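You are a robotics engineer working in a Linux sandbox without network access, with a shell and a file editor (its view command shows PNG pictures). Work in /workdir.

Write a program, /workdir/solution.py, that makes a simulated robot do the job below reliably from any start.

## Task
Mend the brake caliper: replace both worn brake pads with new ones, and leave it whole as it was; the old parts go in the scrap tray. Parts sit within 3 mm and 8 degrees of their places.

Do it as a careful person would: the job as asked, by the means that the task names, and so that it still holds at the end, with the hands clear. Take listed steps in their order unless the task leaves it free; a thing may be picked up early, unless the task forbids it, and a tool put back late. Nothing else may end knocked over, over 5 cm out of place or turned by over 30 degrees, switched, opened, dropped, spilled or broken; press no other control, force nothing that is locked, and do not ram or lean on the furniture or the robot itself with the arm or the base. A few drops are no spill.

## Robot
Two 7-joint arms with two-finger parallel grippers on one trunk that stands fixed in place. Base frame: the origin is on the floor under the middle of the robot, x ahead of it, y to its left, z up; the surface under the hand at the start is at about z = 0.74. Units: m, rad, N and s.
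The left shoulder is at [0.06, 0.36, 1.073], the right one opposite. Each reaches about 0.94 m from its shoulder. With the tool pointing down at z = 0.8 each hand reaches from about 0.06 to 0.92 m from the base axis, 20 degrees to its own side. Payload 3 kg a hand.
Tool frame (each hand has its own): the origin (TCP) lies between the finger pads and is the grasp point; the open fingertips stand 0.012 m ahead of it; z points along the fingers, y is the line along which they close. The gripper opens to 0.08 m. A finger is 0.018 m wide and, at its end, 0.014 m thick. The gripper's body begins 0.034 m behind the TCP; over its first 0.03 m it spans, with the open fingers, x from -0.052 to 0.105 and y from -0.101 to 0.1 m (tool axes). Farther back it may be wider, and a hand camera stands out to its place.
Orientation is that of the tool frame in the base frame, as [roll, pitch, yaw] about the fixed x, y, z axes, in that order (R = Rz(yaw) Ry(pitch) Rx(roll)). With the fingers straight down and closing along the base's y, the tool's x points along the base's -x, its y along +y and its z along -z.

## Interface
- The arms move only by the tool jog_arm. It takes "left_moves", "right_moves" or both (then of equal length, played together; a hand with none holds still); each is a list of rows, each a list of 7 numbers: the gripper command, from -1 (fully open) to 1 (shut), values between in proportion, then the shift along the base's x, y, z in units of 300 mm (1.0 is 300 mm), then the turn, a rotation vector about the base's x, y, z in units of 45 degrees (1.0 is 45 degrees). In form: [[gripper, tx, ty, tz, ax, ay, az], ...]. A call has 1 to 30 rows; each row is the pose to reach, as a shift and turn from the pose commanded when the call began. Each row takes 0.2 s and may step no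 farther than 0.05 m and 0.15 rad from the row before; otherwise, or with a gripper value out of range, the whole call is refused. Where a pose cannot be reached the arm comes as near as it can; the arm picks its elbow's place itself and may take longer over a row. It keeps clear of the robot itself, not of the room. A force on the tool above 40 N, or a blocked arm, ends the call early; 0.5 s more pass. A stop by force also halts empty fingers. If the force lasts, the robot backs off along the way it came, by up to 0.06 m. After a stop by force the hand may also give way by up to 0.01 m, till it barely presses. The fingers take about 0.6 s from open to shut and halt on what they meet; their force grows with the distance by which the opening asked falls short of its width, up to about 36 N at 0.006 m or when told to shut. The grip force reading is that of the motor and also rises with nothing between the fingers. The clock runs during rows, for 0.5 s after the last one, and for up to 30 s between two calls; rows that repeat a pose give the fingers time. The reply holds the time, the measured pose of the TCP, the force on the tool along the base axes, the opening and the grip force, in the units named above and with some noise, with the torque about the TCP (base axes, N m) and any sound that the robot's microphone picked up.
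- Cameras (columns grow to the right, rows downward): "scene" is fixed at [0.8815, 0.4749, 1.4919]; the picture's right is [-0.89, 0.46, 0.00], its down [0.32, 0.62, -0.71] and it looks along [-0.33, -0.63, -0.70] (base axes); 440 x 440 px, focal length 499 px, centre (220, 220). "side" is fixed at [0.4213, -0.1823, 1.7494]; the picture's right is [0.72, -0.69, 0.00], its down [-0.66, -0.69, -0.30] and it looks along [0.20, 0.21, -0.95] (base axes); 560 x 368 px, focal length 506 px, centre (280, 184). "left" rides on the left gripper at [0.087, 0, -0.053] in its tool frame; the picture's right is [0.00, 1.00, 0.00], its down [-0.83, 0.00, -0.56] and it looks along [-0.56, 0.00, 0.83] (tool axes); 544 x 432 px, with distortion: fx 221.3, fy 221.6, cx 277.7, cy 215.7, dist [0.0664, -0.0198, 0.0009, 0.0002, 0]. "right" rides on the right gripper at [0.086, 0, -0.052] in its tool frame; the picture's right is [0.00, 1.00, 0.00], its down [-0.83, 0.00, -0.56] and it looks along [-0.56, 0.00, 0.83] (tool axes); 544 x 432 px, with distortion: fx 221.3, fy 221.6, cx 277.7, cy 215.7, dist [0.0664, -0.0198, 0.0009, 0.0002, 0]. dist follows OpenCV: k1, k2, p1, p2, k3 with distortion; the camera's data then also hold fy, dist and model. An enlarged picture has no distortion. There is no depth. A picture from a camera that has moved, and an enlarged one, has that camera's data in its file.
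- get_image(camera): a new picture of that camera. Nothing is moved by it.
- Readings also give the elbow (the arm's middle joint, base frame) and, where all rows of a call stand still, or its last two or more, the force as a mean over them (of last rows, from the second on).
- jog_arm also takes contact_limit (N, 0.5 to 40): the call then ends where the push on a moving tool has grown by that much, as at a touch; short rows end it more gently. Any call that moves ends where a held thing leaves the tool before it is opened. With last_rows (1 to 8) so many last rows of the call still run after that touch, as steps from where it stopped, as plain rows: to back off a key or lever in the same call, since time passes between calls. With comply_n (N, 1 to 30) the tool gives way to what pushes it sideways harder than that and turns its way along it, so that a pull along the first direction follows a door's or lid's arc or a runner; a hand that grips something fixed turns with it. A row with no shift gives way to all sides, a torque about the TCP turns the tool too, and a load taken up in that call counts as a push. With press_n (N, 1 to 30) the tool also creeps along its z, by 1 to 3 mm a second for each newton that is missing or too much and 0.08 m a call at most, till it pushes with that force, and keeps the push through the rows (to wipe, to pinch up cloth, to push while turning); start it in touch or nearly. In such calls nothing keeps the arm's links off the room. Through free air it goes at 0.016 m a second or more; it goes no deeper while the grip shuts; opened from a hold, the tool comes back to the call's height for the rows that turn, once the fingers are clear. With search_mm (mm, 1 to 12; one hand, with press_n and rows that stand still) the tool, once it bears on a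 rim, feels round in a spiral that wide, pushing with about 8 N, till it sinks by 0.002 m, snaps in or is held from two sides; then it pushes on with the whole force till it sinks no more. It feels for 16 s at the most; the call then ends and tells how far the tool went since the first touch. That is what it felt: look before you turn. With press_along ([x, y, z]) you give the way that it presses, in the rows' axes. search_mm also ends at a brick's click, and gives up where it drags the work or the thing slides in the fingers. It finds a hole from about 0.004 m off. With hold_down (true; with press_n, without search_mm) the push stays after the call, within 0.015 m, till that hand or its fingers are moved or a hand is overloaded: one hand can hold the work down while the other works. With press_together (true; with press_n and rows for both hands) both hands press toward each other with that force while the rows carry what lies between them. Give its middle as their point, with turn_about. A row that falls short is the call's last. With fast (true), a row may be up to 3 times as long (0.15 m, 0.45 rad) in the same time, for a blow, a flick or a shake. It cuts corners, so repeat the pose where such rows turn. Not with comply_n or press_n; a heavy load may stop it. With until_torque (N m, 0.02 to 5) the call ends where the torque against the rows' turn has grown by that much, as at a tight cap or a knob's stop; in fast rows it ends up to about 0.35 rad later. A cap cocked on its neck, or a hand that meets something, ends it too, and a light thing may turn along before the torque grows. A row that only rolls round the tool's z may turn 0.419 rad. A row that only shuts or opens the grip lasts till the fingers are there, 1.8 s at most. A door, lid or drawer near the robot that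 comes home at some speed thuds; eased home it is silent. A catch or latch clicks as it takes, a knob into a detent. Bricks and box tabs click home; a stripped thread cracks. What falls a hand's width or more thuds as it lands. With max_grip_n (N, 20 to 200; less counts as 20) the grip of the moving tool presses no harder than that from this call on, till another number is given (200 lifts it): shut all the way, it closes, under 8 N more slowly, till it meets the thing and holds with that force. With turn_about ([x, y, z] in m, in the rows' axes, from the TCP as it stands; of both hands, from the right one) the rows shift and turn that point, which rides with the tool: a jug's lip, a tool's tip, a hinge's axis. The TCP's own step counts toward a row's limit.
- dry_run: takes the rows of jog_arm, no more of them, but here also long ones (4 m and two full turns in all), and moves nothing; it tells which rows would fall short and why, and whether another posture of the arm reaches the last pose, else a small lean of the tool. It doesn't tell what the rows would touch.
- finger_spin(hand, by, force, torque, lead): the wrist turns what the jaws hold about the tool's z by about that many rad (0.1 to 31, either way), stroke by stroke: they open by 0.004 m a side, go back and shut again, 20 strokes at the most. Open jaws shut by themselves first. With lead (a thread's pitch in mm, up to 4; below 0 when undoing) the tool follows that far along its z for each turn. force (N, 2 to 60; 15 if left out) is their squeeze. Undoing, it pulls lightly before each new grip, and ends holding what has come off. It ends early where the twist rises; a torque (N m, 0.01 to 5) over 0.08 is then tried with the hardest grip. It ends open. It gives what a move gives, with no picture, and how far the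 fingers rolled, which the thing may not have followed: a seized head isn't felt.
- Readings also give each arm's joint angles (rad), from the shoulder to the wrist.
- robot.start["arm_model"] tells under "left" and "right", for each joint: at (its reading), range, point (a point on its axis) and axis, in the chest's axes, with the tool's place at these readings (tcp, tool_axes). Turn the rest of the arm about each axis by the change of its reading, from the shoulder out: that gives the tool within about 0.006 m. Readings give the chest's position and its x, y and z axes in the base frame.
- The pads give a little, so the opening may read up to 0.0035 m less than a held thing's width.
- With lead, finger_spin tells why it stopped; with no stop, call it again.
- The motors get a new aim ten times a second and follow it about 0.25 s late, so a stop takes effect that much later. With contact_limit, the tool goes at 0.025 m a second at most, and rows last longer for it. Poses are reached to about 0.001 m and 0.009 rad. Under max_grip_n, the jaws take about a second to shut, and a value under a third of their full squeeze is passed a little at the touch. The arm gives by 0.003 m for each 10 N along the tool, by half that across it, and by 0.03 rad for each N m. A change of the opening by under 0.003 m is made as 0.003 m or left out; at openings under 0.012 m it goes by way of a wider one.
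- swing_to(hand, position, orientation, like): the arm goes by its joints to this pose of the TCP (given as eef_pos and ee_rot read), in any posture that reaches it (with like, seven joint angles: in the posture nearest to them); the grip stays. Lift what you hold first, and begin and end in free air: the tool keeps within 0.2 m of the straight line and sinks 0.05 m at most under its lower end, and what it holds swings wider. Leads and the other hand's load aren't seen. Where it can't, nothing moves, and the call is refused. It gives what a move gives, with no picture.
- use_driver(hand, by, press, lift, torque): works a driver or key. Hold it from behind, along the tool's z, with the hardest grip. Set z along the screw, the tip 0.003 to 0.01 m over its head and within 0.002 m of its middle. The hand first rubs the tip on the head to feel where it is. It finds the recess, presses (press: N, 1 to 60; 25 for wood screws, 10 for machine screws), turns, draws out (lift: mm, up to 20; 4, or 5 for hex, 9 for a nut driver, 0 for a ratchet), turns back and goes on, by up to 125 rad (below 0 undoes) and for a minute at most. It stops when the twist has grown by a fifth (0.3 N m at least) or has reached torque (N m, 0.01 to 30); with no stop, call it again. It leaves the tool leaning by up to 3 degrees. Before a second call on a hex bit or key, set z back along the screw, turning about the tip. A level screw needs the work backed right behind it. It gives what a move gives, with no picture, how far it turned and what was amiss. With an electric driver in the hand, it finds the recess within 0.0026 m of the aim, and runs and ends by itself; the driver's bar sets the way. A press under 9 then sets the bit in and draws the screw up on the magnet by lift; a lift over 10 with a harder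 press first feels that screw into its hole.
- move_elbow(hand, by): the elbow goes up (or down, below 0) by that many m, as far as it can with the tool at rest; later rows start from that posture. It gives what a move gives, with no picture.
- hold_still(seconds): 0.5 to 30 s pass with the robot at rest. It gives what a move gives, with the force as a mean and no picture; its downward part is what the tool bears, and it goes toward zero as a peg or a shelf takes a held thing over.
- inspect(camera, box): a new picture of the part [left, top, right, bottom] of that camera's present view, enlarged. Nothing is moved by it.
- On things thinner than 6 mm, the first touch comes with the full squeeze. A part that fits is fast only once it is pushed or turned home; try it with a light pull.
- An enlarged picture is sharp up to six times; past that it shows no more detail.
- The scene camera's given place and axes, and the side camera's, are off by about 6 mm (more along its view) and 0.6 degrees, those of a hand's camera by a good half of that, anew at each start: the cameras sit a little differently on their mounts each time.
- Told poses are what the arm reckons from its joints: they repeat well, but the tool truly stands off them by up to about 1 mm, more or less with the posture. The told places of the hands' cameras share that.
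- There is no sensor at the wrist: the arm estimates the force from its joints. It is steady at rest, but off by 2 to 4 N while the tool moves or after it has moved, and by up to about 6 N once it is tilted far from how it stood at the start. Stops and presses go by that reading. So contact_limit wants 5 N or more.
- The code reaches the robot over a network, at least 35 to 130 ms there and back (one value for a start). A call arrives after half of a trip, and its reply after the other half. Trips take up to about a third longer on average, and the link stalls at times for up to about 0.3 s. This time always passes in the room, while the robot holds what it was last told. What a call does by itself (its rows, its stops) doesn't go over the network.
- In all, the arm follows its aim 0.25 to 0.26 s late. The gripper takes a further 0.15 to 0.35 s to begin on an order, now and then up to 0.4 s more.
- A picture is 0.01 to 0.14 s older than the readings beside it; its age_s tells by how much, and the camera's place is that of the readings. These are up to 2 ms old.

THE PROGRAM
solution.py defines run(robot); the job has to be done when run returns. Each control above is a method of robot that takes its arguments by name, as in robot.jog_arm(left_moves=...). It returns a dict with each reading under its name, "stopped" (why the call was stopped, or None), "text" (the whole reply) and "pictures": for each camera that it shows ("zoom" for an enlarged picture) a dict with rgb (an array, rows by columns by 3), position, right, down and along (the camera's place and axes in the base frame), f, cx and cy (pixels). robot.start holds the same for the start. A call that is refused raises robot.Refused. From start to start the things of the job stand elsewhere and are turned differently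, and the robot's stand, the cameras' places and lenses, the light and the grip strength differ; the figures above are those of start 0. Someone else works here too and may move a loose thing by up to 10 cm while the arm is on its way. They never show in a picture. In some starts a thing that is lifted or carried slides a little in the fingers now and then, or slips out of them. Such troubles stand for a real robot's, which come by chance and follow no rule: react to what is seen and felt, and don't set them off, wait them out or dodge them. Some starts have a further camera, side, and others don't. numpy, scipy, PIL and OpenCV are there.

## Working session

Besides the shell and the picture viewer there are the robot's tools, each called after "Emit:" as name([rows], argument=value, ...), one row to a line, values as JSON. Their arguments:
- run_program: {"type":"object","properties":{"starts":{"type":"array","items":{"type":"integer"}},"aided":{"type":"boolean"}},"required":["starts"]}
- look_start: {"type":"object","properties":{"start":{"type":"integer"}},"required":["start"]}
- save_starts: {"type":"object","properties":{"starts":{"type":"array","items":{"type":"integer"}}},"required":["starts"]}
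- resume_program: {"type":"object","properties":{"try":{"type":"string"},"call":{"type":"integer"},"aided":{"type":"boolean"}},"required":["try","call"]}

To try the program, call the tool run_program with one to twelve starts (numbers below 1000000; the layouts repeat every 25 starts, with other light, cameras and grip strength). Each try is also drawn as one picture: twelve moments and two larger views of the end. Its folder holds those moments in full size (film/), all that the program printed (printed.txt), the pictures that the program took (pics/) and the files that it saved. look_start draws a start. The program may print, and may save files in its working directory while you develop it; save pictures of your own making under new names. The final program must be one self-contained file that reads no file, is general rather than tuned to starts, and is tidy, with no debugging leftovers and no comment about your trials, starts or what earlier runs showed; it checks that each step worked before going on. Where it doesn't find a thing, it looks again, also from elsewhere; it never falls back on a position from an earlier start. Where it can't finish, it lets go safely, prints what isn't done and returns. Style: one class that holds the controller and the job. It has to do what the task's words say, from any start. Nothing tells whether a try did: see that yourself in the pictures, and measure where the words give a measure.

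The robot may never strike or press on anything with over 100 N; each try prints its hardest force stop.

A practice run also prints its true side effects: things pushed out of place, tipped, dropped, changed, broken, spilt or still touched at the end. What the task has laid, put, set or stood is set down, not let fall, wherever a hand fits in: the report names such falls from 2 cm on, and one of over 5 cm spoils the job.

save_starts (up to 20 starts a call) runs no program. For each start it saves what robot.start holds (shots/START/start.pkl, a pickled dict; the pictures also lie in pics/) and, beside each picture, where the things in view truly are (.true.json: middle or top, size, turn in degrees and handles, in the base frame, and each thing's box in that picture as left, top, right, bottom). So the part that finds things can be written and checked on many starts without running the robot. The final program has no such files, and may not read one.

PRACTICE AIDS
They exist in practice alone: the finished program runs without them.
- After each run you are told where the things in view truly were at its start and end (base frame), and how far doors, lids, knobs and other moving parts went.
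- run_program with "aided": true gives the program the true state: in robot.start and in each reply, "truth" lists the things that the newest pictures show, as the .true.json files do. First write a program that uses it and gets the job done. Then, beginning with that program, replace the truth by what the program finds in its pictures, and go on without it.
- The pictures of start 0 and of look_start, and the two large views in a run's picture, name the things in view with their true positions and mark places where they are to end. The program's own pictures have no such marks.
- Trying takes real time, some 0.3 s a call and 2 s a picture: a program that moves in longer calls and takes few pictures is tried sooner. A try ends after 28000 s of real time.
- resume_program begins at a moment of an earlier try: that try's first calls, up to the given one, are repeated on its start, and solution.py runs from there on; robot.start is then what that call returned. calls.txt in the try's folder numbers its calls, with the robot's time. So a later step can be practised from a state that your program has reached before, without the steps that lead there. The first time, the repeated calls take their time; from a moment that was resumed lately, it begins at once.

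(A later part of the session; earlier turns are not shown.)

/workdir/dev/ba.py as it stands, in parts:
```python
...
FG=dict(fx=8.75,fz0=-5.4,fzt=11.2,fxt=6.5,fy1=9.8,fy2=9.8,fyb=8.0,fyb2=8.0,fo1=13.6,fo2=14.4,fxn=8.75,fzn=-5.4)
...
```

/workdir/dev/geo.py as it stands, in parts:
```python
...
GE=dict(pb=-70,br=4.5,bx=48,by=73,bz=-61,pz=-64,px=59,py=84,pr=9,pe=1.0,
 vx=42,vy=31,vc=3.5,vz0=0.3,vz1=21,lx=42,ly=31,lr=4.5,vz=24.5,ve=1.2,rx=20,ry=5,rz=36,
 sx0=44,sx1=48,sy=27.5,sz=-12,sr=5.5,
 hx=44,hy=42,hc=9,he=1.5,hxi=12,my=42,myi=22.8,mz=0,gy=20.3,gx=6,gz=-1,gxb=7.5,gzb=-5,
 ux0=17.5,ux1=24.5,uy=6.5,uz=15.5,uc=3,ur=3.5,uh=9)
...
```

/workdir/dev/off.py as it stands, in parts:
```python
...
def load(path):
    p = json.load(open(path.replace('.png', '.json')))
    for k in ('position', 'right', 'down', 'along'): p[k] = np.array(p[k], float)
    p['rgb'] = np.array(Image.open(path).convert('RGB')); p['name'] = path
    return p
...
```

```bash
cd /workdir; cat dev/edge.py; echo ------------; cat dev/geo.py
```

```text
"""offline edge fitting, all lengths in mm"""
from off import *
from scipy.spatial import ConvexHull
def T(p=(0,0,0), r=(0,0,0)):
    M = np.eye(4); M[:3,:3] = Rot.from_rotvec(np.radians(r)).as_matrix(); M[:3,3] = p; return M
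def TR(p, R):
    M = np.eye(4); M[:3,:3] = R; M[:3,3] = p; return M
def ap(M, P): return P @ M[:3,:3].T + M[:3,3]
inv = np.linalg.inv
def campose(p):
    R = np.stack([p['right'], p['down'], p['along']], 1); U,_,V = np.linalg.svd(R)
    return TR(np.array(p['position'])*1000, U@V)
def pix(p, X):
    x, y = X[...,0]/X[...,2], X[...,1]/X[...,2]
    if 'dist' in p:
        k1,k2,p1,p2,k3 = p['dist']; r2 = x*x+y*y; g = 1+k1*r2+k2*r2**2+k3*r2**3
        x, y = x*g+2*p1*x*y+p2*(r2+2*x*x), y*g+p1*(r2+2*y*y)+2*p2*x*y
    return np.stack([p['f']*x+p['cx']+OFF, p.get('fy',p['f'])*y+p['cy']+OFF], -1)
OFF = -0.5
def prism(poly, lo, hi, axis):
    poly = np.array(poly, float)
    return np.concatenate([np.insert(poly, axis, v, 1) for v in (lo, hi)])
def ngon(r, n, c=(0,0), ph=0):
    a = np.radians(ph) + 2*np.pi*np.arange(n)/n
    return np.stack([c[0]+r*np.cos(a), c[1]+r*np.sin(a)], 1)
def rrect(a, b, r, n=5):
    t = np.linspace(0, np.pi/2, n); q = np.stack([a-r+r*np.cos(t), b-r+r*np.sin(t)], 1)
    return np.concatenate([q*s for s in ((1,1),(-1,1),(-1,-1),(1,-1))])
def box(x0,x1,y0,y1,z0,z1): return np.array([(x,y,z) for x in (x0,x1) for y in (y0,y1) for z in (z0,z1)], float)
def mir(half): 
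    half = np.array(half, float); return np.concatenate([half, half[::-1]*(-1,1)])
class Body:
    def __init__(s, solids, step=1.0):
        """solids: list of (points, crease angle or None for silhouette only or 'hide')"""
        s.planes = []; I=[]; J=[]; t=[]; N1=[]; N2=[]; cr=[]; own=[]; eid=[]; base=0; e=0
        for k,(P,c) in enumerate(solids):
            if c == 'line':
                s.planes.append(np.array([[0,0,1,1e4]])); n=max(1,int(np.linalg.norm(P[0]-P[1])/step)); e+=1
                for u in (np.arange(n)+.5)/n:
                    I.append(base);J.append(base+1);t.append(u);N1.append([0,0,0]);N2.append([0,0,0]);own.append(k);eid.append(e);cr.append(False)
                base+=2; continue
            h = ConvexHull(P); s.planes.append(np.unique(h.equations.round(5), axis=0))
            if c != 'hide':
                for f,(tri,nb) in enumerate(zip(h.simplices,h.neighbors)):
                    for m,g in enumerate(nb):
                        n1,n2 = h.equations[f,:3],h.equations[g,:3]
                        if g<f or n1@n2>0.9995: continue
                        a,b = np.delete(tri,m); L=np.linalg.norm(P[a]-P[b])
                        if L<0.6: continue
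                        n = max(1,int(L/step)); e+=1
                        for u in (np.arange(n)+.5)/n:
                            I.append(base+a);J.append(base+b);t.append(u);N1.append(n1);N2.append(n2);own.append(k);eid.append(e)
                            cr.append(c is not None and n1@n2<np.cos(np.radians(c)))
            base += len(P)
        s.I,s.J,s.t,s.N1,s.N2,s.cr,s.own,s.eid = map(np.array,(I,J,t,N1,N2,cr,own,eid))
        if len(s.I)==0: return
        s.P,s.D = s.points(solids)
        keep = np.ones(len(s.P),bool)
        for k,pl in enumerate(s.planes):
            keep &= ~(((s.P@pl[:,:3].T+pl[:,3]).max(1)<0.02)&(s.own!=k))
        s.keep = keep
    def points(s, solids):
        V = np.concatenate([p for p,_ in solids]); D = V[s.J]-V[s.I]
        return V[s.I]+D*s.t[:,None], D/np.linalg.norm(D,axis=1)[:,None]
    def hides(s, P, eye, grow):
        hid = np.zeros(len(P),bool); d = eye-P
        for pl in s.planes:
            a = P@pl[:,:3].T+pl[:,3]-grow; b = d@pl[:,:3].T
            with np.errstate(all='ignore'): t=-a/b
            lo = np.where(b<0,t,0).max(1).clip(0); hi=np.where(b>0,t,1).min(1).clip(None,1)
            hid |= lo<hi
        return hid
    def visible(s, eye):
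        v = eye-s.P; v/=np.linalg.norm(v,axis=1)[:,None]
        a,b = (s.N1*v).sum(1),(s.N2*v).sum(1)
        m = s.keep&((a*b<0)|((a==0)&(b==0))|(s.cr&(a>.15)&(b>.15)))
        idx = np.nonzero(m)[0]
        return idx[~s.hides(s.P[idx],eye,-0.03)]
def feat(p):
    if 'feat' not in p: p['feat'] = cv2.GaussianBlur(np.sqrt(p['rgb'].astype(np.float32)+4),(0,0),0.7)
    return p['feat']
def match(p, uv, tan, R):
    nrm = np.stack([-tan[:,1],tan[:,0]],1); R=int(np.ceil(R))+1
    s = np.arange(-R-1,R+2); k=np.arange(-3,4)
    G = (uv[:,None,None]+s[None,:,None,None]*nrm[:,None,None]+k[None,None,:,None]*tan[:,None,None]).astype(np.float32)
    pr = cv2.remap(feat(p),G[...,0].reshape(len(uv),-1),G[...,1].reshape(len(uv),-1),cv2.INTER_LINEAR,borderMode=cv2.BORDER_REPLICATE).reshape(len(uv),len(s),len(k),3).mean(2)
    g = np.linalg.norm(pr[:,2:]-pr[:,:-2],axis=2)/2; s=s[1:-1]
    pk = (g[:,1:-1]>=g[:,2:])&(g[:,1:-1]>g[:,:-2])
    sc = pk*np.sqrt(g[:,1:-1])*np.exp(-0.5*(s[1:-1]/(0.6*R))**2)
    j = sc.argmax(1)+1; i=np.arange(len(uv)); a,b,c=g[i,j-1],g[i,j],g[i,j+1]
    off = s[j]+0.5*(a-c)/np.minimum(a-2*b+c,-1e-6)
    w = np.clip((b-0.08)/0.4,0,1)*(sc.max(1)>0)
    return np.where(w>0,off,0), nrm, w
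def solve(views, x0, prior, geom, place, radii=(2,1,.6,.4,.4), draw=None, verbose=True, step=1.0):
    """x0: dict; geom(name,x)->solids ; place(view,x)->{name: pose in camera frame}"""
    keys=list(x0); x=np.array([x0[k] for k in keys],float); xs=x.copy(); sg=np.array([prior.get(k,5.0) for k in keys])
    D=lambda x: dict(zip(keys,x))
    for rad in radii:
        bodies={}; obs=[]
        for v in views:
            pl=place(v,D(x))
            for n in pl:
                if n not in bodies: bodies[n]=Body(geom(n,D(x)),step)
            for n,M in pl.items():
                B=bodies[n]
                if len(B.I)==0 or n in v.get('skip',()): continue
                idx=B.visible(inv(M)[:3,3]); X=ap(M,B.P[idx]); ok=X[:,2]>20
                for n2,M2 in pl.items():
                    if n2!=n: ok&=~bodies[n2].hides(ap(inv(M2),X),inv(M2)[:3,3],0.3)
                uv=pix(v['pic'],X); H,W=v['pic']['rgb'].shape[:2]
                ok&=(uv>6).all(1)&(uv[:,0]<W-6)&(uv[:,1]<H-6)
                idx,X,uv=idx[ok],X[ok],uv[ok]
                if len(idx)<3: continue
                tan=pix(v['pic'],X+0.1*B.D[idx]@M[:3,:3].T)-uv; tan/=np.linalg.norm(tan,axis=1)[:,None]
                sc=v['pic']['f']/np.median(X[:,2])
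                off,nrm,w=match(v['pic'],uv,tan,max(2,rad*sc))
                obs.append((v,n,idx,uv+off[:,None]*nrm,nrm,w,sc))
        def res(x):
            d=D(x); P={n:B.points(geom(n,d))[0] for n,B in bodies.items() if len(B.I)}; pl={}; out=[]
            for v,n,idx,m,nrm,w,sc in obs:
                if id(v) not in pl: pl[id(v)]=place(v,d)
                out.append(((pix(v['pic'],ap(pl[id(v)][n],P[n][idx]))-m)*nrm).sum(1)/sc)
            return np.concatenate(out)
        w0=np.concatenate([o[5] for o in obs]); r=res(x)
        J=np.stack([(res(x+1e-3*e)-r)/1e-3 for e in np.eye(len(x))],1); dx=np.zeros(len(x))
        for it in range(8):
            e=r+J@dx; w=w0/(1+(e/(0.3*rad))**2)**2/0.3**2
            A=J.T@(J*w[:,None])+np.diag(1/sg**2); dx=np.linalg.solve(A,-J.T@(w*r)-(x-xs)/sg**2)
        x=x+dx; e=res(x)
    if verbose: print('n',len(e),'med',np.median(np.abs(e[w0>.3])).round(3),'in.15',(np.abs(e[w0>.3])<.15).mean().round(2))
    sd=np.sqrt(np.diag(inv(A)))
    if draw is not None:
        k=0; d=D(x)
        for v,n,idx,m,nrm,w,sc in obs:
            im=draw.setdefault(id(v),cv2.resize(((v['pic']['rgb']/255.)**.7*255).astype(np.uint8),None,fx=2,fy=2,interpolation=cv2.INTER_CUBIC))
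            uv=pix(v['pic'],ap(place(v,d)[n],bodies[n].points(geom(n,d))[0][idx]))
            for (a,b),ww,ee in zip(uv,w,e[k:k+len(idx)]):
                cv2.circle(im,(int((a*2+.5)*16),int((b*2+.5)*16)),16,(0,255,0) if ww>.1 and abs(ee)<.15 else (255,0,0) if ww>.1 else (0,200,255),-1,cv2.LINE_AA,4)
            k+=len(idx)
    return D(x),D(sd)
def fmt(d, keys=None): return ' '.join('%s=%.2f'%(k,v) for k,v in d.items() if keys is None or k.startswith(keys))
NOM = TR([87,0,-53], np.stack([[0,1,0],[-np.cos(np.radians(34.2)),0,-np.sin(np.radians(34.2))],[-np.sin(np.radians(34.2)),0,np.cos(np.radians(34.2))]],1))
def six(x,p): return T([x[p+k] for k in 'xyz'],[x[p+k] for k in 'abc'])
------------
from ba import *
def slab(poly,z0,z1,e):
    poly=np.array(poly,float); n=len(poly); 
    d=np.roll(poly,-1,0)-poly; nr=np.stack([d[:,1],-d[:,0]],1)/np.linalg.norm(d,axis=1)[:,None]
    if ((poly-poly.mean(0))*nr).sum()<0: nr=-nr
    b=nr+np.roll(nr,1,0); b/=(b*nr).sum(1)[:,None]
    return np.concatenate([prism(poly,z0,z1-e,2)]+[np.insert(poly-b*e*(1-np.cos(t)),2,z1-e+e*np.sin(t),1) for t in np.radians([45,90])])
def rr(a,b,r,n=4):
    t=np.linspace(0,np.pi/2,n); q=np.stack([a-r+r*np.cos(t),b-r+r*np.sin(t)],1)
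    return np.concatenate([q,q[::-1]*(-1,1),q*(-1,-1),q[::-1]*(1,-1)])
def octa(a,b,c): return rr(a,b,c,2)
GE=dict(pb=-70,br=4.5,bx=48,by=73,bz=-61,pz=-64,px=59,py=84,pr=9,pe=1.0,
 vx=42,vy=31,vc=3.5,vz0=0.3,vz1=21,lx=42,ly=31,lr=4.5,vz=24.5,ve=1.2,rx=20,ry=5,rz=36,
 sx0=44,sx1=48,sy=27.5,sz=-12,sr=5.5,
 hx=44,hy=42,hc=9,he=1.5,hxi=12,my=42,myi=22.8,mz=0,gy=20.3,gx=6,gz=-1,gxb=7.5,gzb=-5,
 ux0=17.5,ux1=24.5,uy=6.5,uz=15.5,uc=3,ur=3.5,uh=9)
def base(x):
    S=[(prism(ngon(x['br'],6,(sx*x['bx'],sy*x['by']),30),x['pz']+.05,x['bz'],2),50) for sx in(-1,1) for sy in (-1,1)]
    S+=[(slab(rr(x['px'],x['py'],x['pr']),x['pb'],x['pz'],x['pe']),None)]
    S+=[(prism(ngon(x['sr'],6,(sy*x['sy'],x['sz']),0),-x['sx1'],-x['sx0'],0),50) for sy in (-1,1)]
    S+=[(box(-8,14,-64,64,-64,-24),'hide'),(box(24,38,-45,-32,-1,18),'hide'),(box(-47,47,-17,17,-42,-8),'hide'),(box(-43,43,-37,37,-54,-22),'hide'),]
    return S
def halves(x):
    a,b,c,i=x['hx'],x['hy'],x['hc'],x['hxi']
    return [(slab([(s*i,-b),(s*(a-c),-b),(s*a,c-b),(s*a,b-c),(s*(a-c),b),(s*i,b)],-30,0,x['he']),None) for s in(-1,1)]+[(prism(octa(a+.1,b+.1,c),-50,-22,2),'hide')]
def closed(x):
    return base(x)+[(prism(octa(43.5,46,9),-50,-.5,2),'hide')]
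def opened(x):
    S=base(x)+halves(x)
    S+=[(box(-x['hxi']+.1,x['hxi']-.1,s*x['myi'],s*x['my'],-30,x['mz']),None) for s in(-1,1)]
    S+=[(prism(mir([(x['gx'],x['gz']),(x['gxb'],x['gzb']),(x['gxb'],-13)]),s*x['gy'],s*(x['myi']-.05),1),50) for s in(-1,1)]
    S+=[(prism(mir([(x['uy']-x['uc'],x['uz']),(x['uy'],x['uz']-x['uc']),(x['uy'],0.05)]),s*x['ux0'],s*x['ux1'],0),30) for s in(-1,1)]
    S+=[(prism(ngon(x['ur'],12,(0,x['uh'])),-x['ux1']-.1,-x['ux1']-.05,0),50)]
    return S
def cover(x):
    return [(prism(octa(x['vx'],x['vy'],x['vc']),x['vz0'],x['vz1'],2),None),(slab(rr(x['lx'],x['ly'],x['lr']),x['vz1']+.05,x['vz'],x['ve']),None),(slab(rr(x['rx'],x['ry'],1.5,2),x['vz'],x['rz'],.7),None)]
GE.update(nb=0,at=1.75,ay=22,az=-38,ac=2,ty=10,tz=19,tc=4,hr=4.5,hz=9,nx=7.25,ny=18,nz0=-37.5,nz1=-5,nc=4,nxc=5.5,ox=3.25,
  kr=6,kl=13,jr=2.5,jl=50,jt=2,jtr=1.5,
  wx=6.5,wy=26,wt=1.2,wi=11.5,wz=13,wz2=9,wo=25.5,wt0=15,wt1=22,wi2=12)
def plate(x):
    t=x['at']
    return [(prism(mir([(x['ay'],0),(x['ay'],x['az']+x['ac']),(x['ay']-x['ac'],x['az'])]),-t,t,0),50),
            (prism(mir([(x['ty']-x['tc'],x['tz']),(x['ty'],x['tz']-x['tc']),(x['ty'],-.2)]),-t,t,0),50),
            (prism(ngon(x['hr'],12,(0,x['hz'])),-t-.06,t+.06,0),50)]
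def new(x): return plate(x)+[(prism([(x['at']+.03,x['nz0']),(x['nx'],x['nz0']+x['nb']),(x['nx'],x['nz1']-x['nc']),(x['at']+.03,x['nz1'])],-x['ny'],x['ny'],1),50)]
def worn(x): return plate(x)+[(box(x['at']+.03,x['ox'],-x['ny'],x['ny'],x['nz0'],x['nz1']),50)]
def pin(x):
    return [(prism(ngon(x['kr'],12),-x['kl'],0,0),50),(np.concatenate([prism(ngon(x['jr'],12),-.1,x['jl']-x['jt'],0),np.insert(ngon(x['jtr'],12),0,x['jl'],1)]),None)]
def spring(x):
    a=x['wx']
    return [(box(-a,a,-x['wy'],x['wy'],0,x['wt']),None)]+[(prism([(s*x['wi'],x['wt']-.1),(s*x['wi2'],x['wz2']),(s*x['wt0'],x['wz']),(s*x['wt1'],x['wz']),(s*x['wo'],x['wz2']),(s*x['wo'],x['wt']-.1)],-a,a,0),30) for s in(-1,1)]
def gripper(M,w): return {'hid#0':M@T([0,w/2,0]),'hid#1':M@T([0,-w/2,0])@np.diag([1.,-1,1,1]),'body':M}
def geom(n,x):
    if n=='hid': return HID
    if n=='body': return BODY
    return globals()[n](x)
def mean_pose(Ms):
    return TR(np.mean([M[:3,3] for M in Ms],0),Rot.from_matrix([M[:3,:3] for M in Ms]).mean().as_matrix())
def dataset(keep,pat='runs/01[56]*/data.pkl'):
    V=[]
    for st,D in runs(pat):
        t=[t for t in D[0]['truth'] if t['name']=='dust cover'][0]; C=np.array(t['centre'][:2]+[.81])*1000
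        for h in('left','right'):
            Mt=mean_pose([inv(d['tool'])@campose(d['full']) for d in D if d['h']==h])
            V+=[dict(pic=slim(d['zoom']),w=d['w'],c=st+h[0],Mt=Mt,C=C,tag=d['tag'],truth=d['truth'],i=i,st=st) for i,d in enumerate(D) if d['h']==h and d['zoom'] is not None and keep(st,i,d)]
    return V
MID={'cover':(0,0,18),'pin':(18.5,0,0),'spring':(0,0,6.5),'new':(2.75,0,-9.5),'worn':(.75,0,-9.5)}
NAME={'dust cover':'cover','pad pin':'pin','pad spring':'spring','new brake pad':'new','worn brake pad':'worn'}
def truth_pose(t):
    n=NAME[t['name']]; ry_=90-t['tilt'] if n=='pin' else t['tilt'] if t['tilt']==3 and n=='new' else 0
    return n,T(np.array(t['centre'])*1000,[0,0,t['yaw']+90])@T(r=[0,ry_,0])@T(-np.array(MID[n]))
```

```bash
cd /workdir; cat dev/ba.py; echo ------------; cat /tmp/b.py; echo -----; cat tools/show.py tools/montage.py
```

```text
"""offline sparse edge bundle adjustment (mm, degrees)"""
import sys; sys.path[:0]=['/workdir/dev','/workdir/tools']
from edge import *
import edge, itertools
from montage import montage
class Spy(dict):
    def __init__(s,d): super().__init__(d); s.used=set()
    def __getitem__(s,k): s.used.add(k); return super().__getitem__(k)
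def emaps(p, blur):
    key=('em',round(blur,1))
    if key not in p:
        f=feat(p); gx,gy=cv2.Sobel(f,-1,1,0)/8,cv2.Sobel(f,-1,0,1)/8
        xx,xy,yy=[cv2.GaussianBlur(a.sum(2),(0,0),1.0) for a in (gx*gx,gx*gy,gy*gy)]
        m=np.hypot(xx-yy,2*xy); s=1/(m+0.25**2)
        p[key]=cv2.GaussianBlur(np.dstack([(xx-yy)*s,2*xy*s]),(0,0),blur)
    return p[key]
def scores(p, B, M0, Ms, blur, others=()):
    idx=B.visible(inv(M0)[:3,3]); X=ap(M0,B.P[idx]); ok=np.ones(len(idx),bool)
    for B2,M2 in others: ok&=~B2.hides(ap(inv(M2),X),inv(M2)[:3,3],1.0)
    idx=idx[ok]; idx=idx[::max(1,len(idx)//200)]; X=ap(M0,B.P[idx])
    t=pix(p,X+.1*B.D[idx]@M0[:3,:3].T)-pix(p,X); a=2*np.arctan2(t[:,0],-t[:,1])
    E=emaps(p,blur); H,W=E.shape[:2]
    uv=np.rint(pix(p,np.einsum('kij,nj->kni',Ms[:,:3,:3],B.P[idx])+Ms[:,None,:3,3])).astype(int)
    e=E[uv[...,1].clip(0,H-1),uv[...,0].clip(0,W-1)]*((uv>=0).all(-1)&(uv[...,0]<W)&(uv[...,1]<H))[...,None]
    return (e[...,0]*np.cos(a)+e[...,1]*np.sin(a)).mean(1)
def grid(*axes): return np.array(list(itertools.product(*axes)),float)
def shifts(G):
    M=np.tile(np.eye(4),(len(G),1,1)); M[:,:3,3]=G; return M
def ba(views, x0, prior, geom, place, radii=(1.5,1,.6,.4,.4), draw=None, mean=None, step=1.0, verbose=True, sig=0.3):
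    x=dict(x0); mean=dict(x0,**(mean or {})); keys=[k for k in x if prior.get(k,0)>0]; ix={k:i for i,k in enumerate(keys)}
    sg=np.array([prior[k] for k in keys])
    for rad in radii:
        bodies={}; dP={}; obs=[]
        for v in views:
            spy=Spy(x); pl=place(v,spy); vk=[k for k in spy.used if k in ix]
            dpl={k:place(v,dict(x,**{k:x[k]+1e-3})) for k in vk}
            for n in pl:
                b=n.split('#')[0]
                if b not in bodies:
                    sp=Spy(x); B=bodies[b]=Body(geom(b,sp),step)
                    if len(B.I): dP[b]={k:B.points(geom(b,dict(x,**{k:x[k]+1e-3})))[0] for k in sp.used if k in ix}
            for n,M in pl.items():
                b=n.split('#')[0]; B=bodies[b]; p=v['pic']
                if len(B.I)==0 or b in v.get('skip',()): continue
                idx=B.visible(inv(M)[:3,3]); X=ap(M,B.P[idx]); ok=X[:,2]>20
                for n2,M2 in pl.items():
                    if n2!=n: ok&=~bodies[n2.split('#')[0]].hides(ap(inv(M2),X),inv(M2)[:3,3],0.3)
                uv=pix(p,X); H,W=p['rgb'].shape[:2]
                ok&=(uv>6).all(1)&(uv[:,0]<W-6)&(uv[:,1]<H-6)
                idx,X,uv=idx[ok],X[ok],uv[ok]
                if len(idx)<3: continue
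                tan=pix(p,X+0.1*B.D[idx]@M[:3,:3].T)-uv; ln=np.linalg.norm(tan,axis=1); tan/=ln[:,None]
                sc=p['f']/np.median(X[:,2])
                off,nrm,w=match(p,uv,tan,max(2,rad*sc)); w=w*np.clip(ln/0.1/sc,0,1)
                cols=[];J=[]
                for k in vk: cols.append(ix[k]); J.append(((pix(p,ap(dpl[k][n],B.P[idx]))-uv)*nrm).sum(1)/sc/1e-3)
                for k,P in dP[b].items():
                    j=((pix(p,ap(M,P[idx]))-uv)*nrm).sum(1)/sc/1e-3
                    if ix[k] in cols: J[cols.index(ix[k])]+=j
                    else: cols.append(ix[k]); J.append(j)
                obs.append(dict(v=v,n=n,idx=idx,uv=uv,nrm=nrm,w=w,sc=sc,r=-off/sc,cols=np.array(cols,int),J=np.array(J).T.reshape(len(idx),-1),B=B))
            if len(views)>30: v['pic'].pop('feat',None)
        dx=np.zeros(len(keys)); x1=np.array([x[k]-mean[k] for k in keys])
        for it in range(6):
            A=np.diag(1/sg**2); g=-x1/sg**2
            for o in obs:
                e=o['r']+o['J']@dx[o['cols']]; w=o['w']/(1+(e/(0.4*rad))**2)**2/sig**2
                A[np.ix_(o['cols'],o['cols'])]+=o['J'].T@(o['J']*w[:,None]); g[o['cols']]-=o['J'].T@(w*o['r'])
            dx=np.linalg.solve(A,g)
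        for k in keys: x[k]+=dx[ix[k]]
    for o in obs: o['e']=o['r']+o['J']@dx[o['cols']]
    e=np.concatenate([o['e'][o['w']>.3] for o in obs])
    if verbose: print('n',len(e),'med',np.median(np.abs(e)).round(3),'in.15',(np.abs(e)<.15).mean().round(2))
    if draw is not None:
        for o in obs:
            v=o['v']
            if not v.get('draw'): continue
            im=draw.setdefault(id(v),cv2.resize(((v['pic']['rgb']/255.)**.6*255).astype(np.uint8),None,fx=2,fy=2,interpolation=cv2.INTER_CUBIC))
            uv=o['uv']+((o['e']-o['r'])*o['sc'])[:,None]*o['nrm']
            for (a,b),ww,ee in zip(uv,o['w'],o['e']):
                cv2.circle(im,(int((a*2+.5)*16),int((b*2+.5)*16)),22,(0,255,0) if ww>.1 and abs(ee)<.15 else (255,0,0) if ww>.1 else (0,200,255),-1,cv2.LINE_AA,4)
    ba.obs=obs
    return x,dict(zip(keys,np.sqrt(np.diag(inv(A)))))
FG=dict(fx=8.75,fz0=-5.4,fzt=11.2,fxt=6.5,fy1=9.8,fy2=9.8,fyb=8.0,fyb2=8.0,fo1=13.6,fo2=14.4,fxn=8.75,fzn=-5.4)
def finger(x):
    a,z0=x['fx'],x['fz0']
    L=[((a,x['fy1'],-4),(a,x['fy2'],7)),((7,x['fyb'],z0),(-7,x['fyb2'],z0)),((x['fxt'],1.5,x['fzt']),(x['fxt'],12,x['fzt'])),((-a,1.5,z0),(-a,7,z0)),
       ((a,x['fo2'],-4),(a,x['fo1'],7))]
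    return [(np.array(l,float),'line') for l in L]
HID=[(box(-9,9,0,15,-6,12.2),'hide'),(np.array([(s*10,y,z) for s in(1,-1) for y,z in((7.5,-5),(17,-5),(16,-22),(28,-22),(28,-36),(16,-36))]),'hide')]
BODY=[(box(-30,19,-105,105,-90,-33),'hide')]
def fingers(M,w): return {'finger#0':M@T([0,w/2,0]),'finger#1':M@T([0,-w/2,0])@np.diag([1.,-1,1,1])}
def runs(pat='runs/01[56]*/data.pkl'):
    for f in sorted(glob.glob(pat)): yield f.split('/')[1].split('start')[1], pickle.load(open(f,'rb'))
def slim(p): return {k:v for k,v in p.items() if k in('rgb','f','cx','cy','fy','dist','position','right','down','along')}
------------
import sys; sys.path[:0]=['/workdir/dev']
from geo import *
old=pickle.load(open('/tmp/x1.pkl','rb'))
STS=('1','3','5','7','9','2','4')
V=dataset(lambda st,i,d:st in STS and d['tag'] in('fingers','caliper','pin seated','spring seated','old seated','new above','spring before','pin before','pin out','pin lifted','pin parked','spring parked','cover parked','cover before','rack','rack side','new lifted','spring picked','pin picked','old lifted'))
x=dict(GE,**old)
for k in ('pb','pz','bz','vz1','vz','rz'): x[k]+=1.8
x['fdz']-=1.8
x.update(sy=32.5,sz=-11,sr=4.5,vz0=0)
x.update(eval(open('/tmp/over.txt').read()))
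pr={k:1 for k in list(FG)+list(GE)+['fdx','fdz']}; pr.update(fx=0,fxt=0,fz0=0,fxn=0,fzn=0,pe=.3,ve=.3,vz0=0,tz=0,jl=.1,kl=.1,wz=.1); mean={}
for c in {v['c'] for v in V}:
    E=inv(NOM)@T([0,0,-1.8])@NOM@six(x,c)
    for k,val in zip('xyz',E[:3,3]): x[c+k]=val
    for k in 'xyzabc': pr[c+k]=4 if k in'xyz' else .25; mean[c+k]=0
    for k in 'xyzc': pr['K'+c+k]=.35 if k in'xyz' else .1; mean['K'+c+k]=0
for n,v in enumerate(V):
    v['things']={}
    if v['tag']=='fingers': continue
    for j,t in enumerate(v['truth']):
        if t['name'] in NAME and t['tilt']<(100 if 'pin' in t['name'] else 5):
            nm,P=truth_pose(t); uv=pix(v['pic'],ap(inv(campose(v['pic']))@P,np.array(MID[nm],float)))
            if not(0<uv[0]<544 and 0<uv[1]<435): continue
            key=f'P{n}_{j}'; v['things'][f'{nm}#{j}']=(key,P)
            for k in 'xyzabc': x[key+k]=0; pr[key+k]=.5 if k in'xyz' else .5
    v['J']=f'J{n}'
    for k in 'xyz': x[v['J']+k]=0; pr[v['J']+k]=.25
    v['open']=v['tag']!='caliper'
    v['skip']=() if v['tag'] in('caliper','pin seated','spring seated','old seated','new above','spring before','pin before','cover before') else ('opened',)
    v['draw']=v['st']=='5'
def place(v,x):
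    tool=inv(v['Mt']@six(x,v['c']))
    if v['tag']=='fingers': return fingers(tool@T([x['fdx'],0,x['fdz']]),v['w'])
    k='K'+v['c']; W=inv(campose(v['pic'])@six(x,v['c']))@T([x[k+a]+x[v['J']+a] for a in 'xyz'])
    o=gripper(tool,v['w']); o['opened' if v['open'] else 'closed']=W@T(v['C'],[0,0,x[k+'c']])
    for n,(key,P) in v['things'].items(): o[n]=W@P@six(x,key)
    return o
dr={}
x1,sd=ba(V,x,pr,geom,place,draw=dr,mean=mean,step=1.2,radii=eval(sys.argv[1]))
print(fmt(x1,tuple(FG)+tuple(GE)+('fd',)))
pickle.dump(x1,open('/tmp/x2.pkl','wb')); pickle.dump({(v['i'],v['tag']):dr[id(v)] for v in V if id(v) in dr},open('/tmp/dr.pkl','wb'))
print([(v['i'],v['tag']) for v in V if id(v) in dr])

import collections
J=collections.defaultdict(list); O=collections.defaultdict(list)
for v in V:
    if 'J' in v:
        if not v['skip']: J[v['tag']].append([x1[v['J']+a] for a in 'xyz'])
        for n,(key,P) in v['things'].items():
            if v['tag'].startswith((n[:3],'rack','old')): O[v['tag'],n.split('#')[0]].append([x1[key+a] for a in 'xyzabc'])
for k,a in J.items(): print('J',k,np.mean(a,0).round(2),np.std(a,0).round(2))
for k,a in O.items(): print('O',k,np.mean(a,0).round(2),np.std(a,0).round(2))
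-----
import sys; sys.path[:0]=['/workdir/dev','/workdir/tools']
import pickle, glob, numpy as np
from montage import montage
out,cols,scale=sys.argv[1],int(sys.argv[2]),float(sys.argv[3]); ims=[]; lab=[]
for a in sys.argv[4:]:
    r,ids=a.split(':'); D=pickle.load(open(glob.glob(f'/workdir/runs/{r}/data.pkl')[0],'rb'))
    for i in ids.split(','):
        d=D[int(i.rstrip('f'))]; p=d['full'] if i.endswith('f') or d['zoom'] is None else d['zoom']
        ims.append(((p['rgb']/255.)**.75*255).astype(np.uint8)); lab.append(f"{r} {i} {d['tag']}")
montage(ims,out,cols,scale,lab)
import sys, numpy as np
from PIL import Image, ImageDraw
def montage(files, out, cols=3, scale=1.0, labels=None):
    ims=[Image.open(f).convert('RGB') if isinstance(f,str) else Image.fromarray(f) for f in files]
    ims=[i.resize((int(i.width*scale),int(i.height*scale)),Image.LANCZOS) for i in ims]
    w=max(i.width for i in ims);h=max(i.height for i in ims)
    rows=(len(ims)+cols-1)//cols
    M=Image.new('RGB',(w*cols,h*rows))
    for k,i in enumerate(ims):
        d=ImageDraw.Draw(i); d.text((3,3),(labels[k] if labels else (files[k][-32:] if isinstance(files[k],str) else str(k))),fill=(255,255,0))
        M.paste(i,((k%cols)*w,(k//cols)*h))
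    M.save(out)
if __name__=='__main__':
    montage(sys.argv[4:],sys.argv[1],int(sys.argv[2]),float(sys.argv[3]))
```

```bash
cd /workdir; python3 - <<'E'
import pickle
D=pickle.load(open('runs/016_start5/data.pkl','rb'))
print([(i,d['h'][0],d['tag']) for i,d in enumerate(D)])
print(D[0]['truth'])
import numpy as np
x=pickle.load(open('/tmp/x2.pkl','rb'))
import sys; sys.path[:0]=['/workdir/dev']
from geo import *
print(fmt(x,tuple(FG)+tuple(GE)+('fd',)))
E
python3 tools/show.py /tmp/a.png 3 0.9 016_start5:0f,6f,7f,17,18,22,23,27,31
```

```text
[(0, 'l', 'high'), (1, 'l', 'fingers'), (2, 'l', 'fingers'), (3, 'l', 'fingers'), (4, 'l', 'caliper'), (5, 'l', 'caliper'), (6, 'l', 'caliper'), (7, 'r', 'high'), (8, 'r', 'fingers'), (9, 'r', 'fingers'), (10, 'r', 'fingers'), (11, 'r', 'caliper'), (12, 'r', 'caliper'), (13, 'r', 'caliper'), (14, 'r', 'cover seated'), (15, 'r', 'cover gripped'), (16, 'r', 'cover lifted'), (17, 'r', 'cover carried'), (18, 'r', 'cover parked'), (19, 'r', 'pin seated'), (20, 'r', 'pin gripped'), (21, 'r', 'pin out'), (22, 'r', 'pin lifted'), (23, 'r', 'pin carried'), (24, 'r', 'pin parked'), (25, 'r', 'spring seated'), (26, 'r', 'spring gripped'), (27, 'r', 'spring lifted'), (28, 'r', 'spring carried'), (29, 'r', 'spring parked'), (30, 'r', 'old seated'), (31, 'r', 'old lifted'), (32, 'r', 'tray'), (33, 'r', 'laid'), (34, 'r', 'in tray'), (35, 'r', 'old seated'), (36, 'r', 'old lifted'), (37, 'r', 'tray'), (38, 'r', 'laid'), (39, 'r', 'in tray'), (40, 'l', 'rack'), (41, 'l', 'rack side'), (42, 'l', 'rack above'), (43, 'l', 'new gripped'), (44, 'l', 'new lifted'), (45, 'l', 'new above'), (46, 'l', 'new in'), (47, 'l', 'rack'), (48, 'l', 'rack above'), (49, 'l', 'new gripped'), (50, 'l', 'new lifted'), (51, 'l', 'new above'), (52, 'l', 'new in'), (53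, 'r', 'spring waiting'), (54, 'r', 'spring picked'), (55, 'r', 'spring before'), (56, 'r', 'spring done'), (57, 'r', 'pin waiting'), (58, 'r', 'pin picked'), (59, 'r', 'pin before'), (60, 'r', 'pin done'), (61, 'r', 'cover waiting'), (62, 'r', 'cover picked'), (63, 'r', 'cover before'), (64, 'r', 'cover done')]
[{'name': 'new brake pad', 'centre': [0.679, 0.259, 0.776], 'size': [0.044, 0.009, 0.057], 'yaw': -90.0, 'tilt': 3, 'foot_top_z': [0.748, 0.805]}, {'name': 'new brake pad', 'centre': [0.679, 0.191, 0.776], 'size': [0.044, 0.009, 0.057], 'yaw': -90.0, 'tilt': 3, 'foot_top_z': [0.748, 0.805]}, {'name': 'dust cover', 'centre': [0.705, -0.01, 0.828], 'size': [0.062, 0.084, 0.036], 'yaw': -90.0, 'tilt': 0, 'foot_top_z': [0.81, 0.846]}, {'name': 'scrap tray', 'top': [0.695, -0.275, 0.744], 'size': [0.164, 0.124], 'yaw': -90.0}, {'name': 'leaflet', 'centre': [0.936, -0.051, 0.873], 'size': [0.42, 0.193, 0.265], 'yaw': -95.0, 'tilt': 0, 'foot_top_z': [0.74, 1.005]}, {'name': 'scrap tray', 'centre': [0.695, -0.275, 0.754], 'size': [0.17, 0.13, 0.028], 'yaw': -90.0, 'tilt': 0, 'foot_top_z': [0.74, 0.768]}]
pb=-68.42 br=4.17 bx=48.03 by=72.90 bz=-58.53 pz=-62.59 px=59.88 py=84.74 pr=10.05 pe=0.25 vx=41.89 vy=30.96 vc=4.01 vz0=0.00 vz1=21.02 lx=41.65 ly=30.83 lr=3.75 vz=24.22 ve=0.85 rx=21.29 ry=6.18 rz=35.26 sx0=44.03 sx1=47.36 sy=32.00 sz=-9.95 sr=5.78 hx=43.54 hy=46.02 hc=8.41 he=2.61 hxi=12.23 my=45.64 myi=22.71 mz=-0.18 gy=20.38 gx=5.07 gz=-0.07 gxb=6.62 gzb=-4.67 ux0=16.99 ux1=23.98 uy=6.53 uz=16.21 uc=3.03 ur=4.30 uh=9.01 nb=-1.10 at=1.77 ay=21.95 az=-37.70 ac=2.48 ty=9.95 tz=19.00 tc=3.96 hr=4.37 hz=9.18 nx=7.34 ny=17.58 nz0=-32.96 nz1=-6.73 nc=0.95 nxc=5.65 ox=3.92 kr=5.95 kl=12.40 jr=2.52 jl=49.99 jt=3.38 jtr=0.96 wx=6.55 wy=26.03 wt=1.99 wi=12.13 wz=12.96 wz2=9.91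 wo=26.08 wt0=16.98 wt1=23.07 wi2=13.98 fx=8.75 fz0=-5.40 fzt=11.52 fxt=6.50 fy1=9.31 fy2=9.31 fyb=8.17 fyb2=8.16 fo1=14.16 fo2=14.25 fxn=8.75 fzn=-5.40 fdx=0.21 fdz=-0.03
```

View /tmp/a.png

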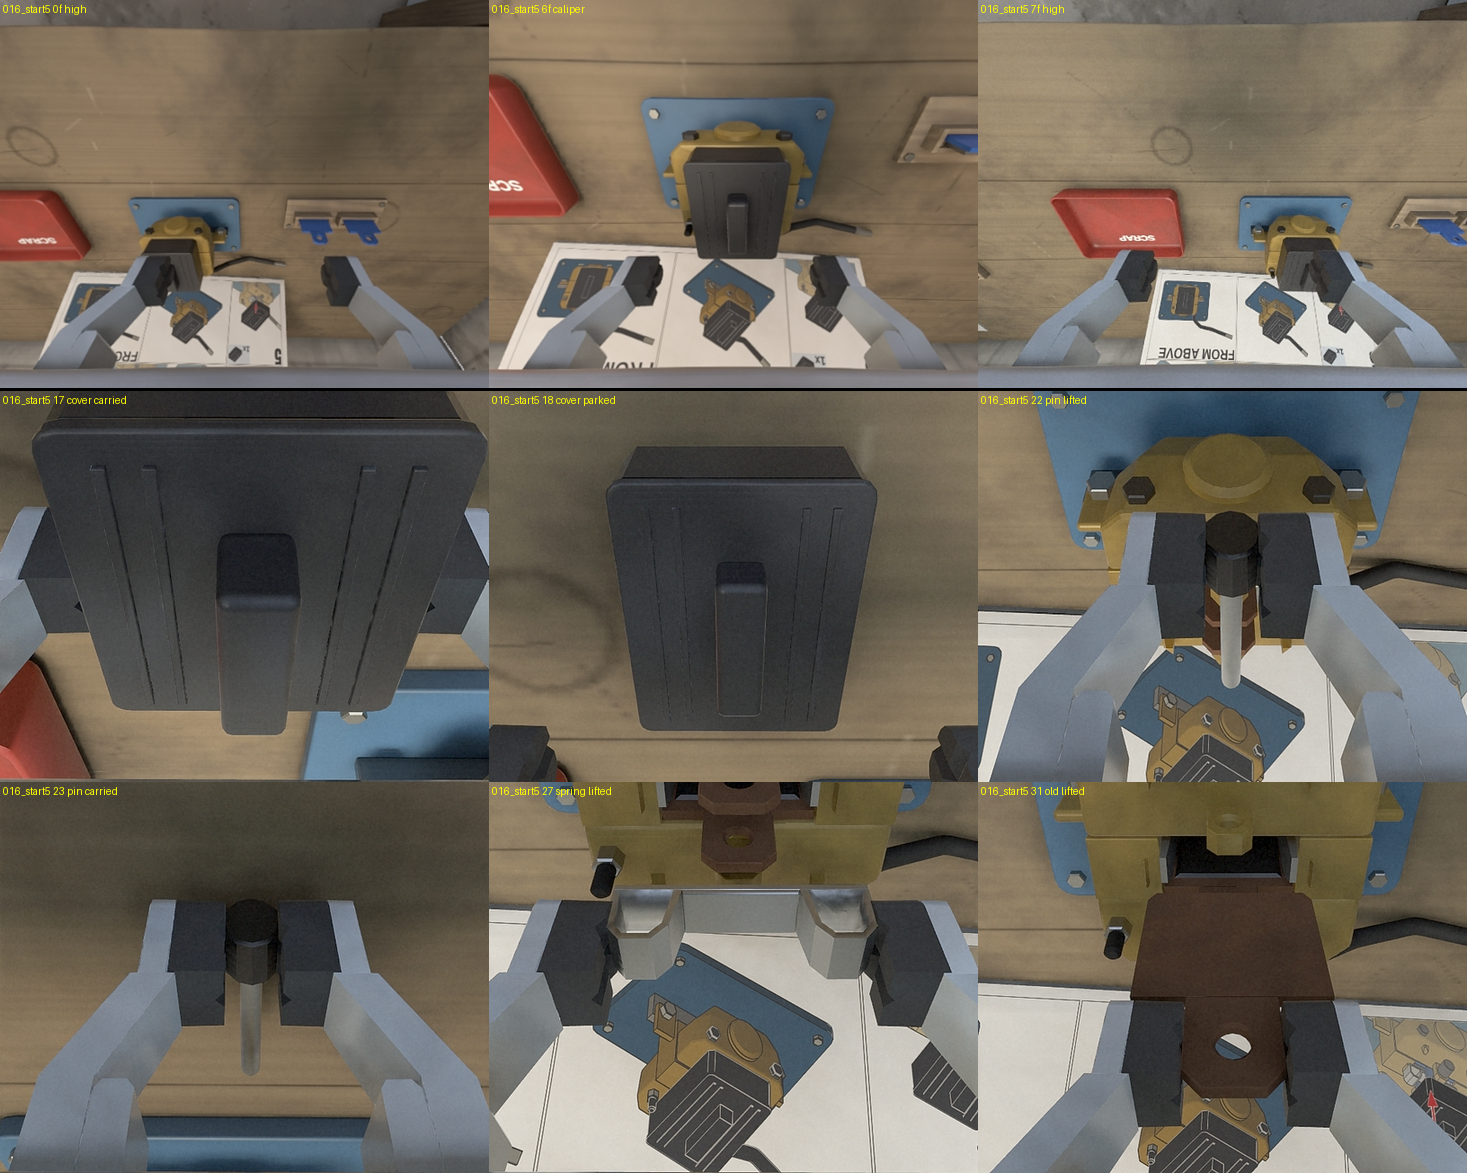

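View /workdir/start0/pics/000_scene.png

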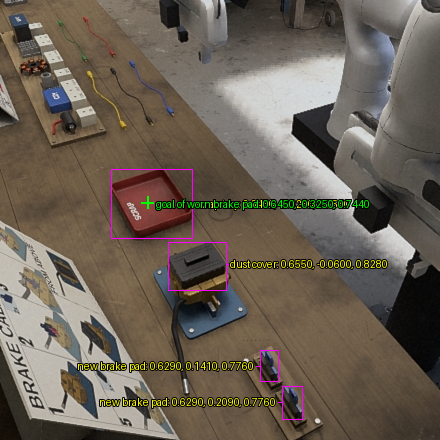

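```bash
cd /workdir; python3 tools/show.py /tmp/a.png 4 0.7 016_start5:40,41,42,44,45,47,50,51,52,55,56,59,60,39,57,63; python3 - <<'E'
import pickle,glob
import numpy as np
for f in sorted(glob.glob('runs/01[56]*/data.pkl')):
    D=pickle.load(open(f,'rb'))
    C=[t for t in D[0]['truth'] if t['name']=='dust cover'][0]['centre']
    for d in D:
        if d['tag']=='spring before':
            print(f[5:16],[(round((t['centre'][0]-C[0])*1000),t['tilt']) for t in d['truth'] if t['name']=='new brake pad'])
for s in range(12):
    r=pickle.load(open(f'shots/{s}/start.pkl','rb'))
    print(s,np.round(r['left_eef_pos'],2),np.round(r['right_eef_pos'],2),list(r['pictures']))
z=D[5]['zoom']; print({k:v for k,v in z.items() if k!='rgb'}); print({k:v for k,v in D[5]['full'].items() if k!='rgb'})
E
grep -h "'high'\|LOOK high" runs/016_start5/log.txt | head -2; sed -n 1,12p runs/016_start5/log.txt | cut -c1-220; cat runs/016_start11/log.txt | grep -i -B2 -A3 "left the" | cut -c1-330
```

```text
015_start1/ [(-7, 1), (7, 0)]
015_start3/ [(-7, 0), (6, 0)]
016_start2/ [(-6, 1), (7, 0)]
016_start4/ [(-6, 1), (7, 1)]
016_start5/ [(-6, 1), (7, 1)]
016_start6/ [(-6, 0), (7, 2)]
016_start7/ [(-6, 1), (6, 2)]
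016_start9/ [(-6, 1), (7, 1)]
0 [0.52 0.2  1.06] [ 0.53 -0.32  1.09] ['scene', 'right', 'left', 'side']
1 [0.64 0.23 1.04] [ 0.48 -0.18  1.11] ['scene', 'right', 'left', 'side']
2 [0.6  0.34 1.05] [ 0.56 -0.26  1.12] ['scene', 'right', 'left', 'side']
3 [0.6  0.22 1.03] [ 0.51 -0.28  1.07] ['scene', 'right', 'left', 'side']
4 [0.6  0.16 1.08] [ 0.54 -0.33  1.12] ['scene', 'right', 'left', 'side']
5 [0.62 0.32 1.11] [ 0.48 -0.24  1.11] ['scene', 'right', 'left', 'side']
6 [0.51 0.24 1.05] [ 0.48 -0.22  1.02] ['scene', 'right', 'left', 'side']
7 [0.44 0.33 1.03] [ 0.61 -0.13  1.09] ['scene', 'right', 'left', 'side']
8 [0.52 0.32 1.03] [ 0.64 -0.21  1.08] ['scene', 'right', 'left', 'side']
9 [0.47 0.23 1.07] [ 0.46 -0.23  1.07] ['scene', 'right', 'left', 'side']
10 [0.49 0.33 1.05] [ 0.6  -0.15  1.09] ['scene', 'right', 'left', 'side']
11 [0.58 0.35 1.11] [ 0.62 -0.08  1.12] ['scene', 'right', 'left', 'side']
{'position': array([ 0.5785, -0.0394,  0.9433]), 'right': array([-3.0e-04,  1.0e+00,  1.1e-03]), 'down': array([ 8.273e-01, -3.000e-04,  5.617e-01]), 'along': array([ 0.5617,  0.0011, -0.8273]), 'f': 441.0, 'cx': 210.8, 'cy': 178.3, 'age_s': 0.022}
{'position': array([ 0.5785, -0.0394,  0.9433]), 'right': array([-3.0e-04,  1.0e+00,  1.3e-03]), 'down': array([ 8.273e-01, -4.000e-04,  5.617e-01]), 'along': array([ 0.5617,  0.0013, -0.8273]), 'f': 221.3, 'cx': 277.7, 'cy': 215.7, 'fy': 221.6, 'dist': array([ 0.0664, -0.0198,  0.0009,  0.0002,  0.    ]), 'model': 'radial', 'age_s': 0.028}
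LOOK high 0
LOOK high 7
C [705. -10. 810.]
lean {'left': 0, 'right': 0}
    l t 3.1 [555.7   90.1  939.7    0.03   0.     0.09] err [-0.7 -0.1  0.3] F [0.1, -0.3, 1.3] w 0.0801 g 0.0 
LOOK high 0
      T new brake pad (0.679, 0.259, 0.776) -90.0 3
      T new brake pad (0.679, 0.191, 0.776) -90.0 3
      T dust cover (0.705, -0.01, 0.828) -90.0 0
      T leaflet (0.936, -0.051, 0.873) -95.0 0
      T scrap tray (0.695, -0.275, 0.754) -90.0 0
    l t 5.5 [554.9   89.5  939.8    0.03   0.     0.09] err [0.1 0.5 0.2] F [0.2, -0.5, 1.6] w 0.0721 g 0.2 
LOOK fingers 1
    l t 7.5 [554.9   89.5  939.8    0.03  -0.     0.03] err [0.1 0.5 0.2] F [0.2, -0.4, 1.6] w 0.0451 g 0.2 
    l t 39.4 [604.9   90.5  827.7   -0.03   0.     0.09] err [-0.6 -0.1  0.3] F [2.4, 4.9, 1.9] w 0.0616 g 30.9 
LOOK cover gripped 15
   lift l t 41.0 [604.3   89.8  858.9   -0.03   0.     0.09] err [0.  0.6 9.1] F [1.8, 2.7, -0.2] w 0.0306 g 0.0 ['heard: pop', 'stopped in row 6 (left hand): the held thing left the tool; the commanded pose is now the measured one']
LOOK cover lifted 16
      T dust cover (0.605, 0.09, 0.829) -90.0 0
    l t 41.7 [604.    90.2  870.2   -0.09  -0.11   0.09] err [ 0.3 -0.4 -0.2] F [0.9, 2.6, 1.3] w 0.0 g 23.6 ['stopped in row 1 (left hand): the held thing left the tool; the commanded pose is now the measured one']
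    l t 43.4 [444.9  200.7  870.1   -0.21  -0.29   0.09] err [ 0.1 -0.7 -0.1] F [0.7, 1.4, -0.1] w 0.0 g 24.2 
    l t 44.7 [444.7  199.5  769.6    0.03   0.     0.09] err [0.3 0.5 0.4] F [0.8, 1.5, 1.7] w 0.0 g 24.1 
LOOK cover carried 17
--
   grip r t 104.5 [595.1   90.3  835.2    0.21  -0.17   0.03] err [0.5 0.5 0. ] F [-0.4, 0.4, -0.9] w 0.0196 g 18.3 ['stops so far: 1, the hardest at 49 N']
    r t 105.6 [595.1   90.3  835.2    0.21  -0.17   0.03] err [0.5 0.5 0. ] F [-0.5, 0.6, -1.0] w 0.0196 g 18.0 ['stops so far: 1, the hardest at 49 N']
   lift r t 106.7 [595.3   90.3  857.    -0.09  -0.11  -0.03] err [ 0.3  0.5 43.2] F [-0.7, 0.4, -0.5] w 0.0136 g 0.1 ['stops so far: 1, the hardest at 49 N', 'stopped in row 4 (right hand): the held thing left the tool; the commanded pose is now the measured one']
LOOK old lifted 31
      T pad spring (0.606, 0.091, 0.816) -90.0 0
    r t 107.7 [595.    90.7  889.6   -0.09  -0.11  -0.03] err [ 0.3 -0.4  0.4] F [-0.2, -0.8, -1.5] w 0.0 g 0.1 ['stops so far: 1, the hardest at 49 N']
--
   grip r t 134.5 [614.6   90.1  835.3    0.02   0.52  -0.32] err [0.3 0.5 0. ] F [-1.4, 1.8, 0.4] w 0.0196 g 17.7 ['stops so far: 1, the hardest at 49 N']
    r t 135.7 [614.7   90.1  835.3    0.09   0.4   -0.32] err [0.2 0.5 0. ] F [-1.3, 1.7, 0.1] w 0.0196 g 18.3 ['stops so far: 1, the hardest at 49 N']
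   lift r t 136.8 [613.8   90.9  857.4    0.09   0.29  -0.32] err [ 1.1 -0.3 42.9] F [-0.6, 0.5, -0.8] w 0.0075 g 0.0 ['stops so far: 1, the hardest at 49 N', 'stopped in row 4 (right hand): the held thing left the tool; the commanded pose is now the measured one']
LOOK old lifted 36
      T pad spring (0.605, 0.091, 0.816) -90.0 0
      T worn brake pad (0.615, 0.09, 0.8) 90.0 0
```

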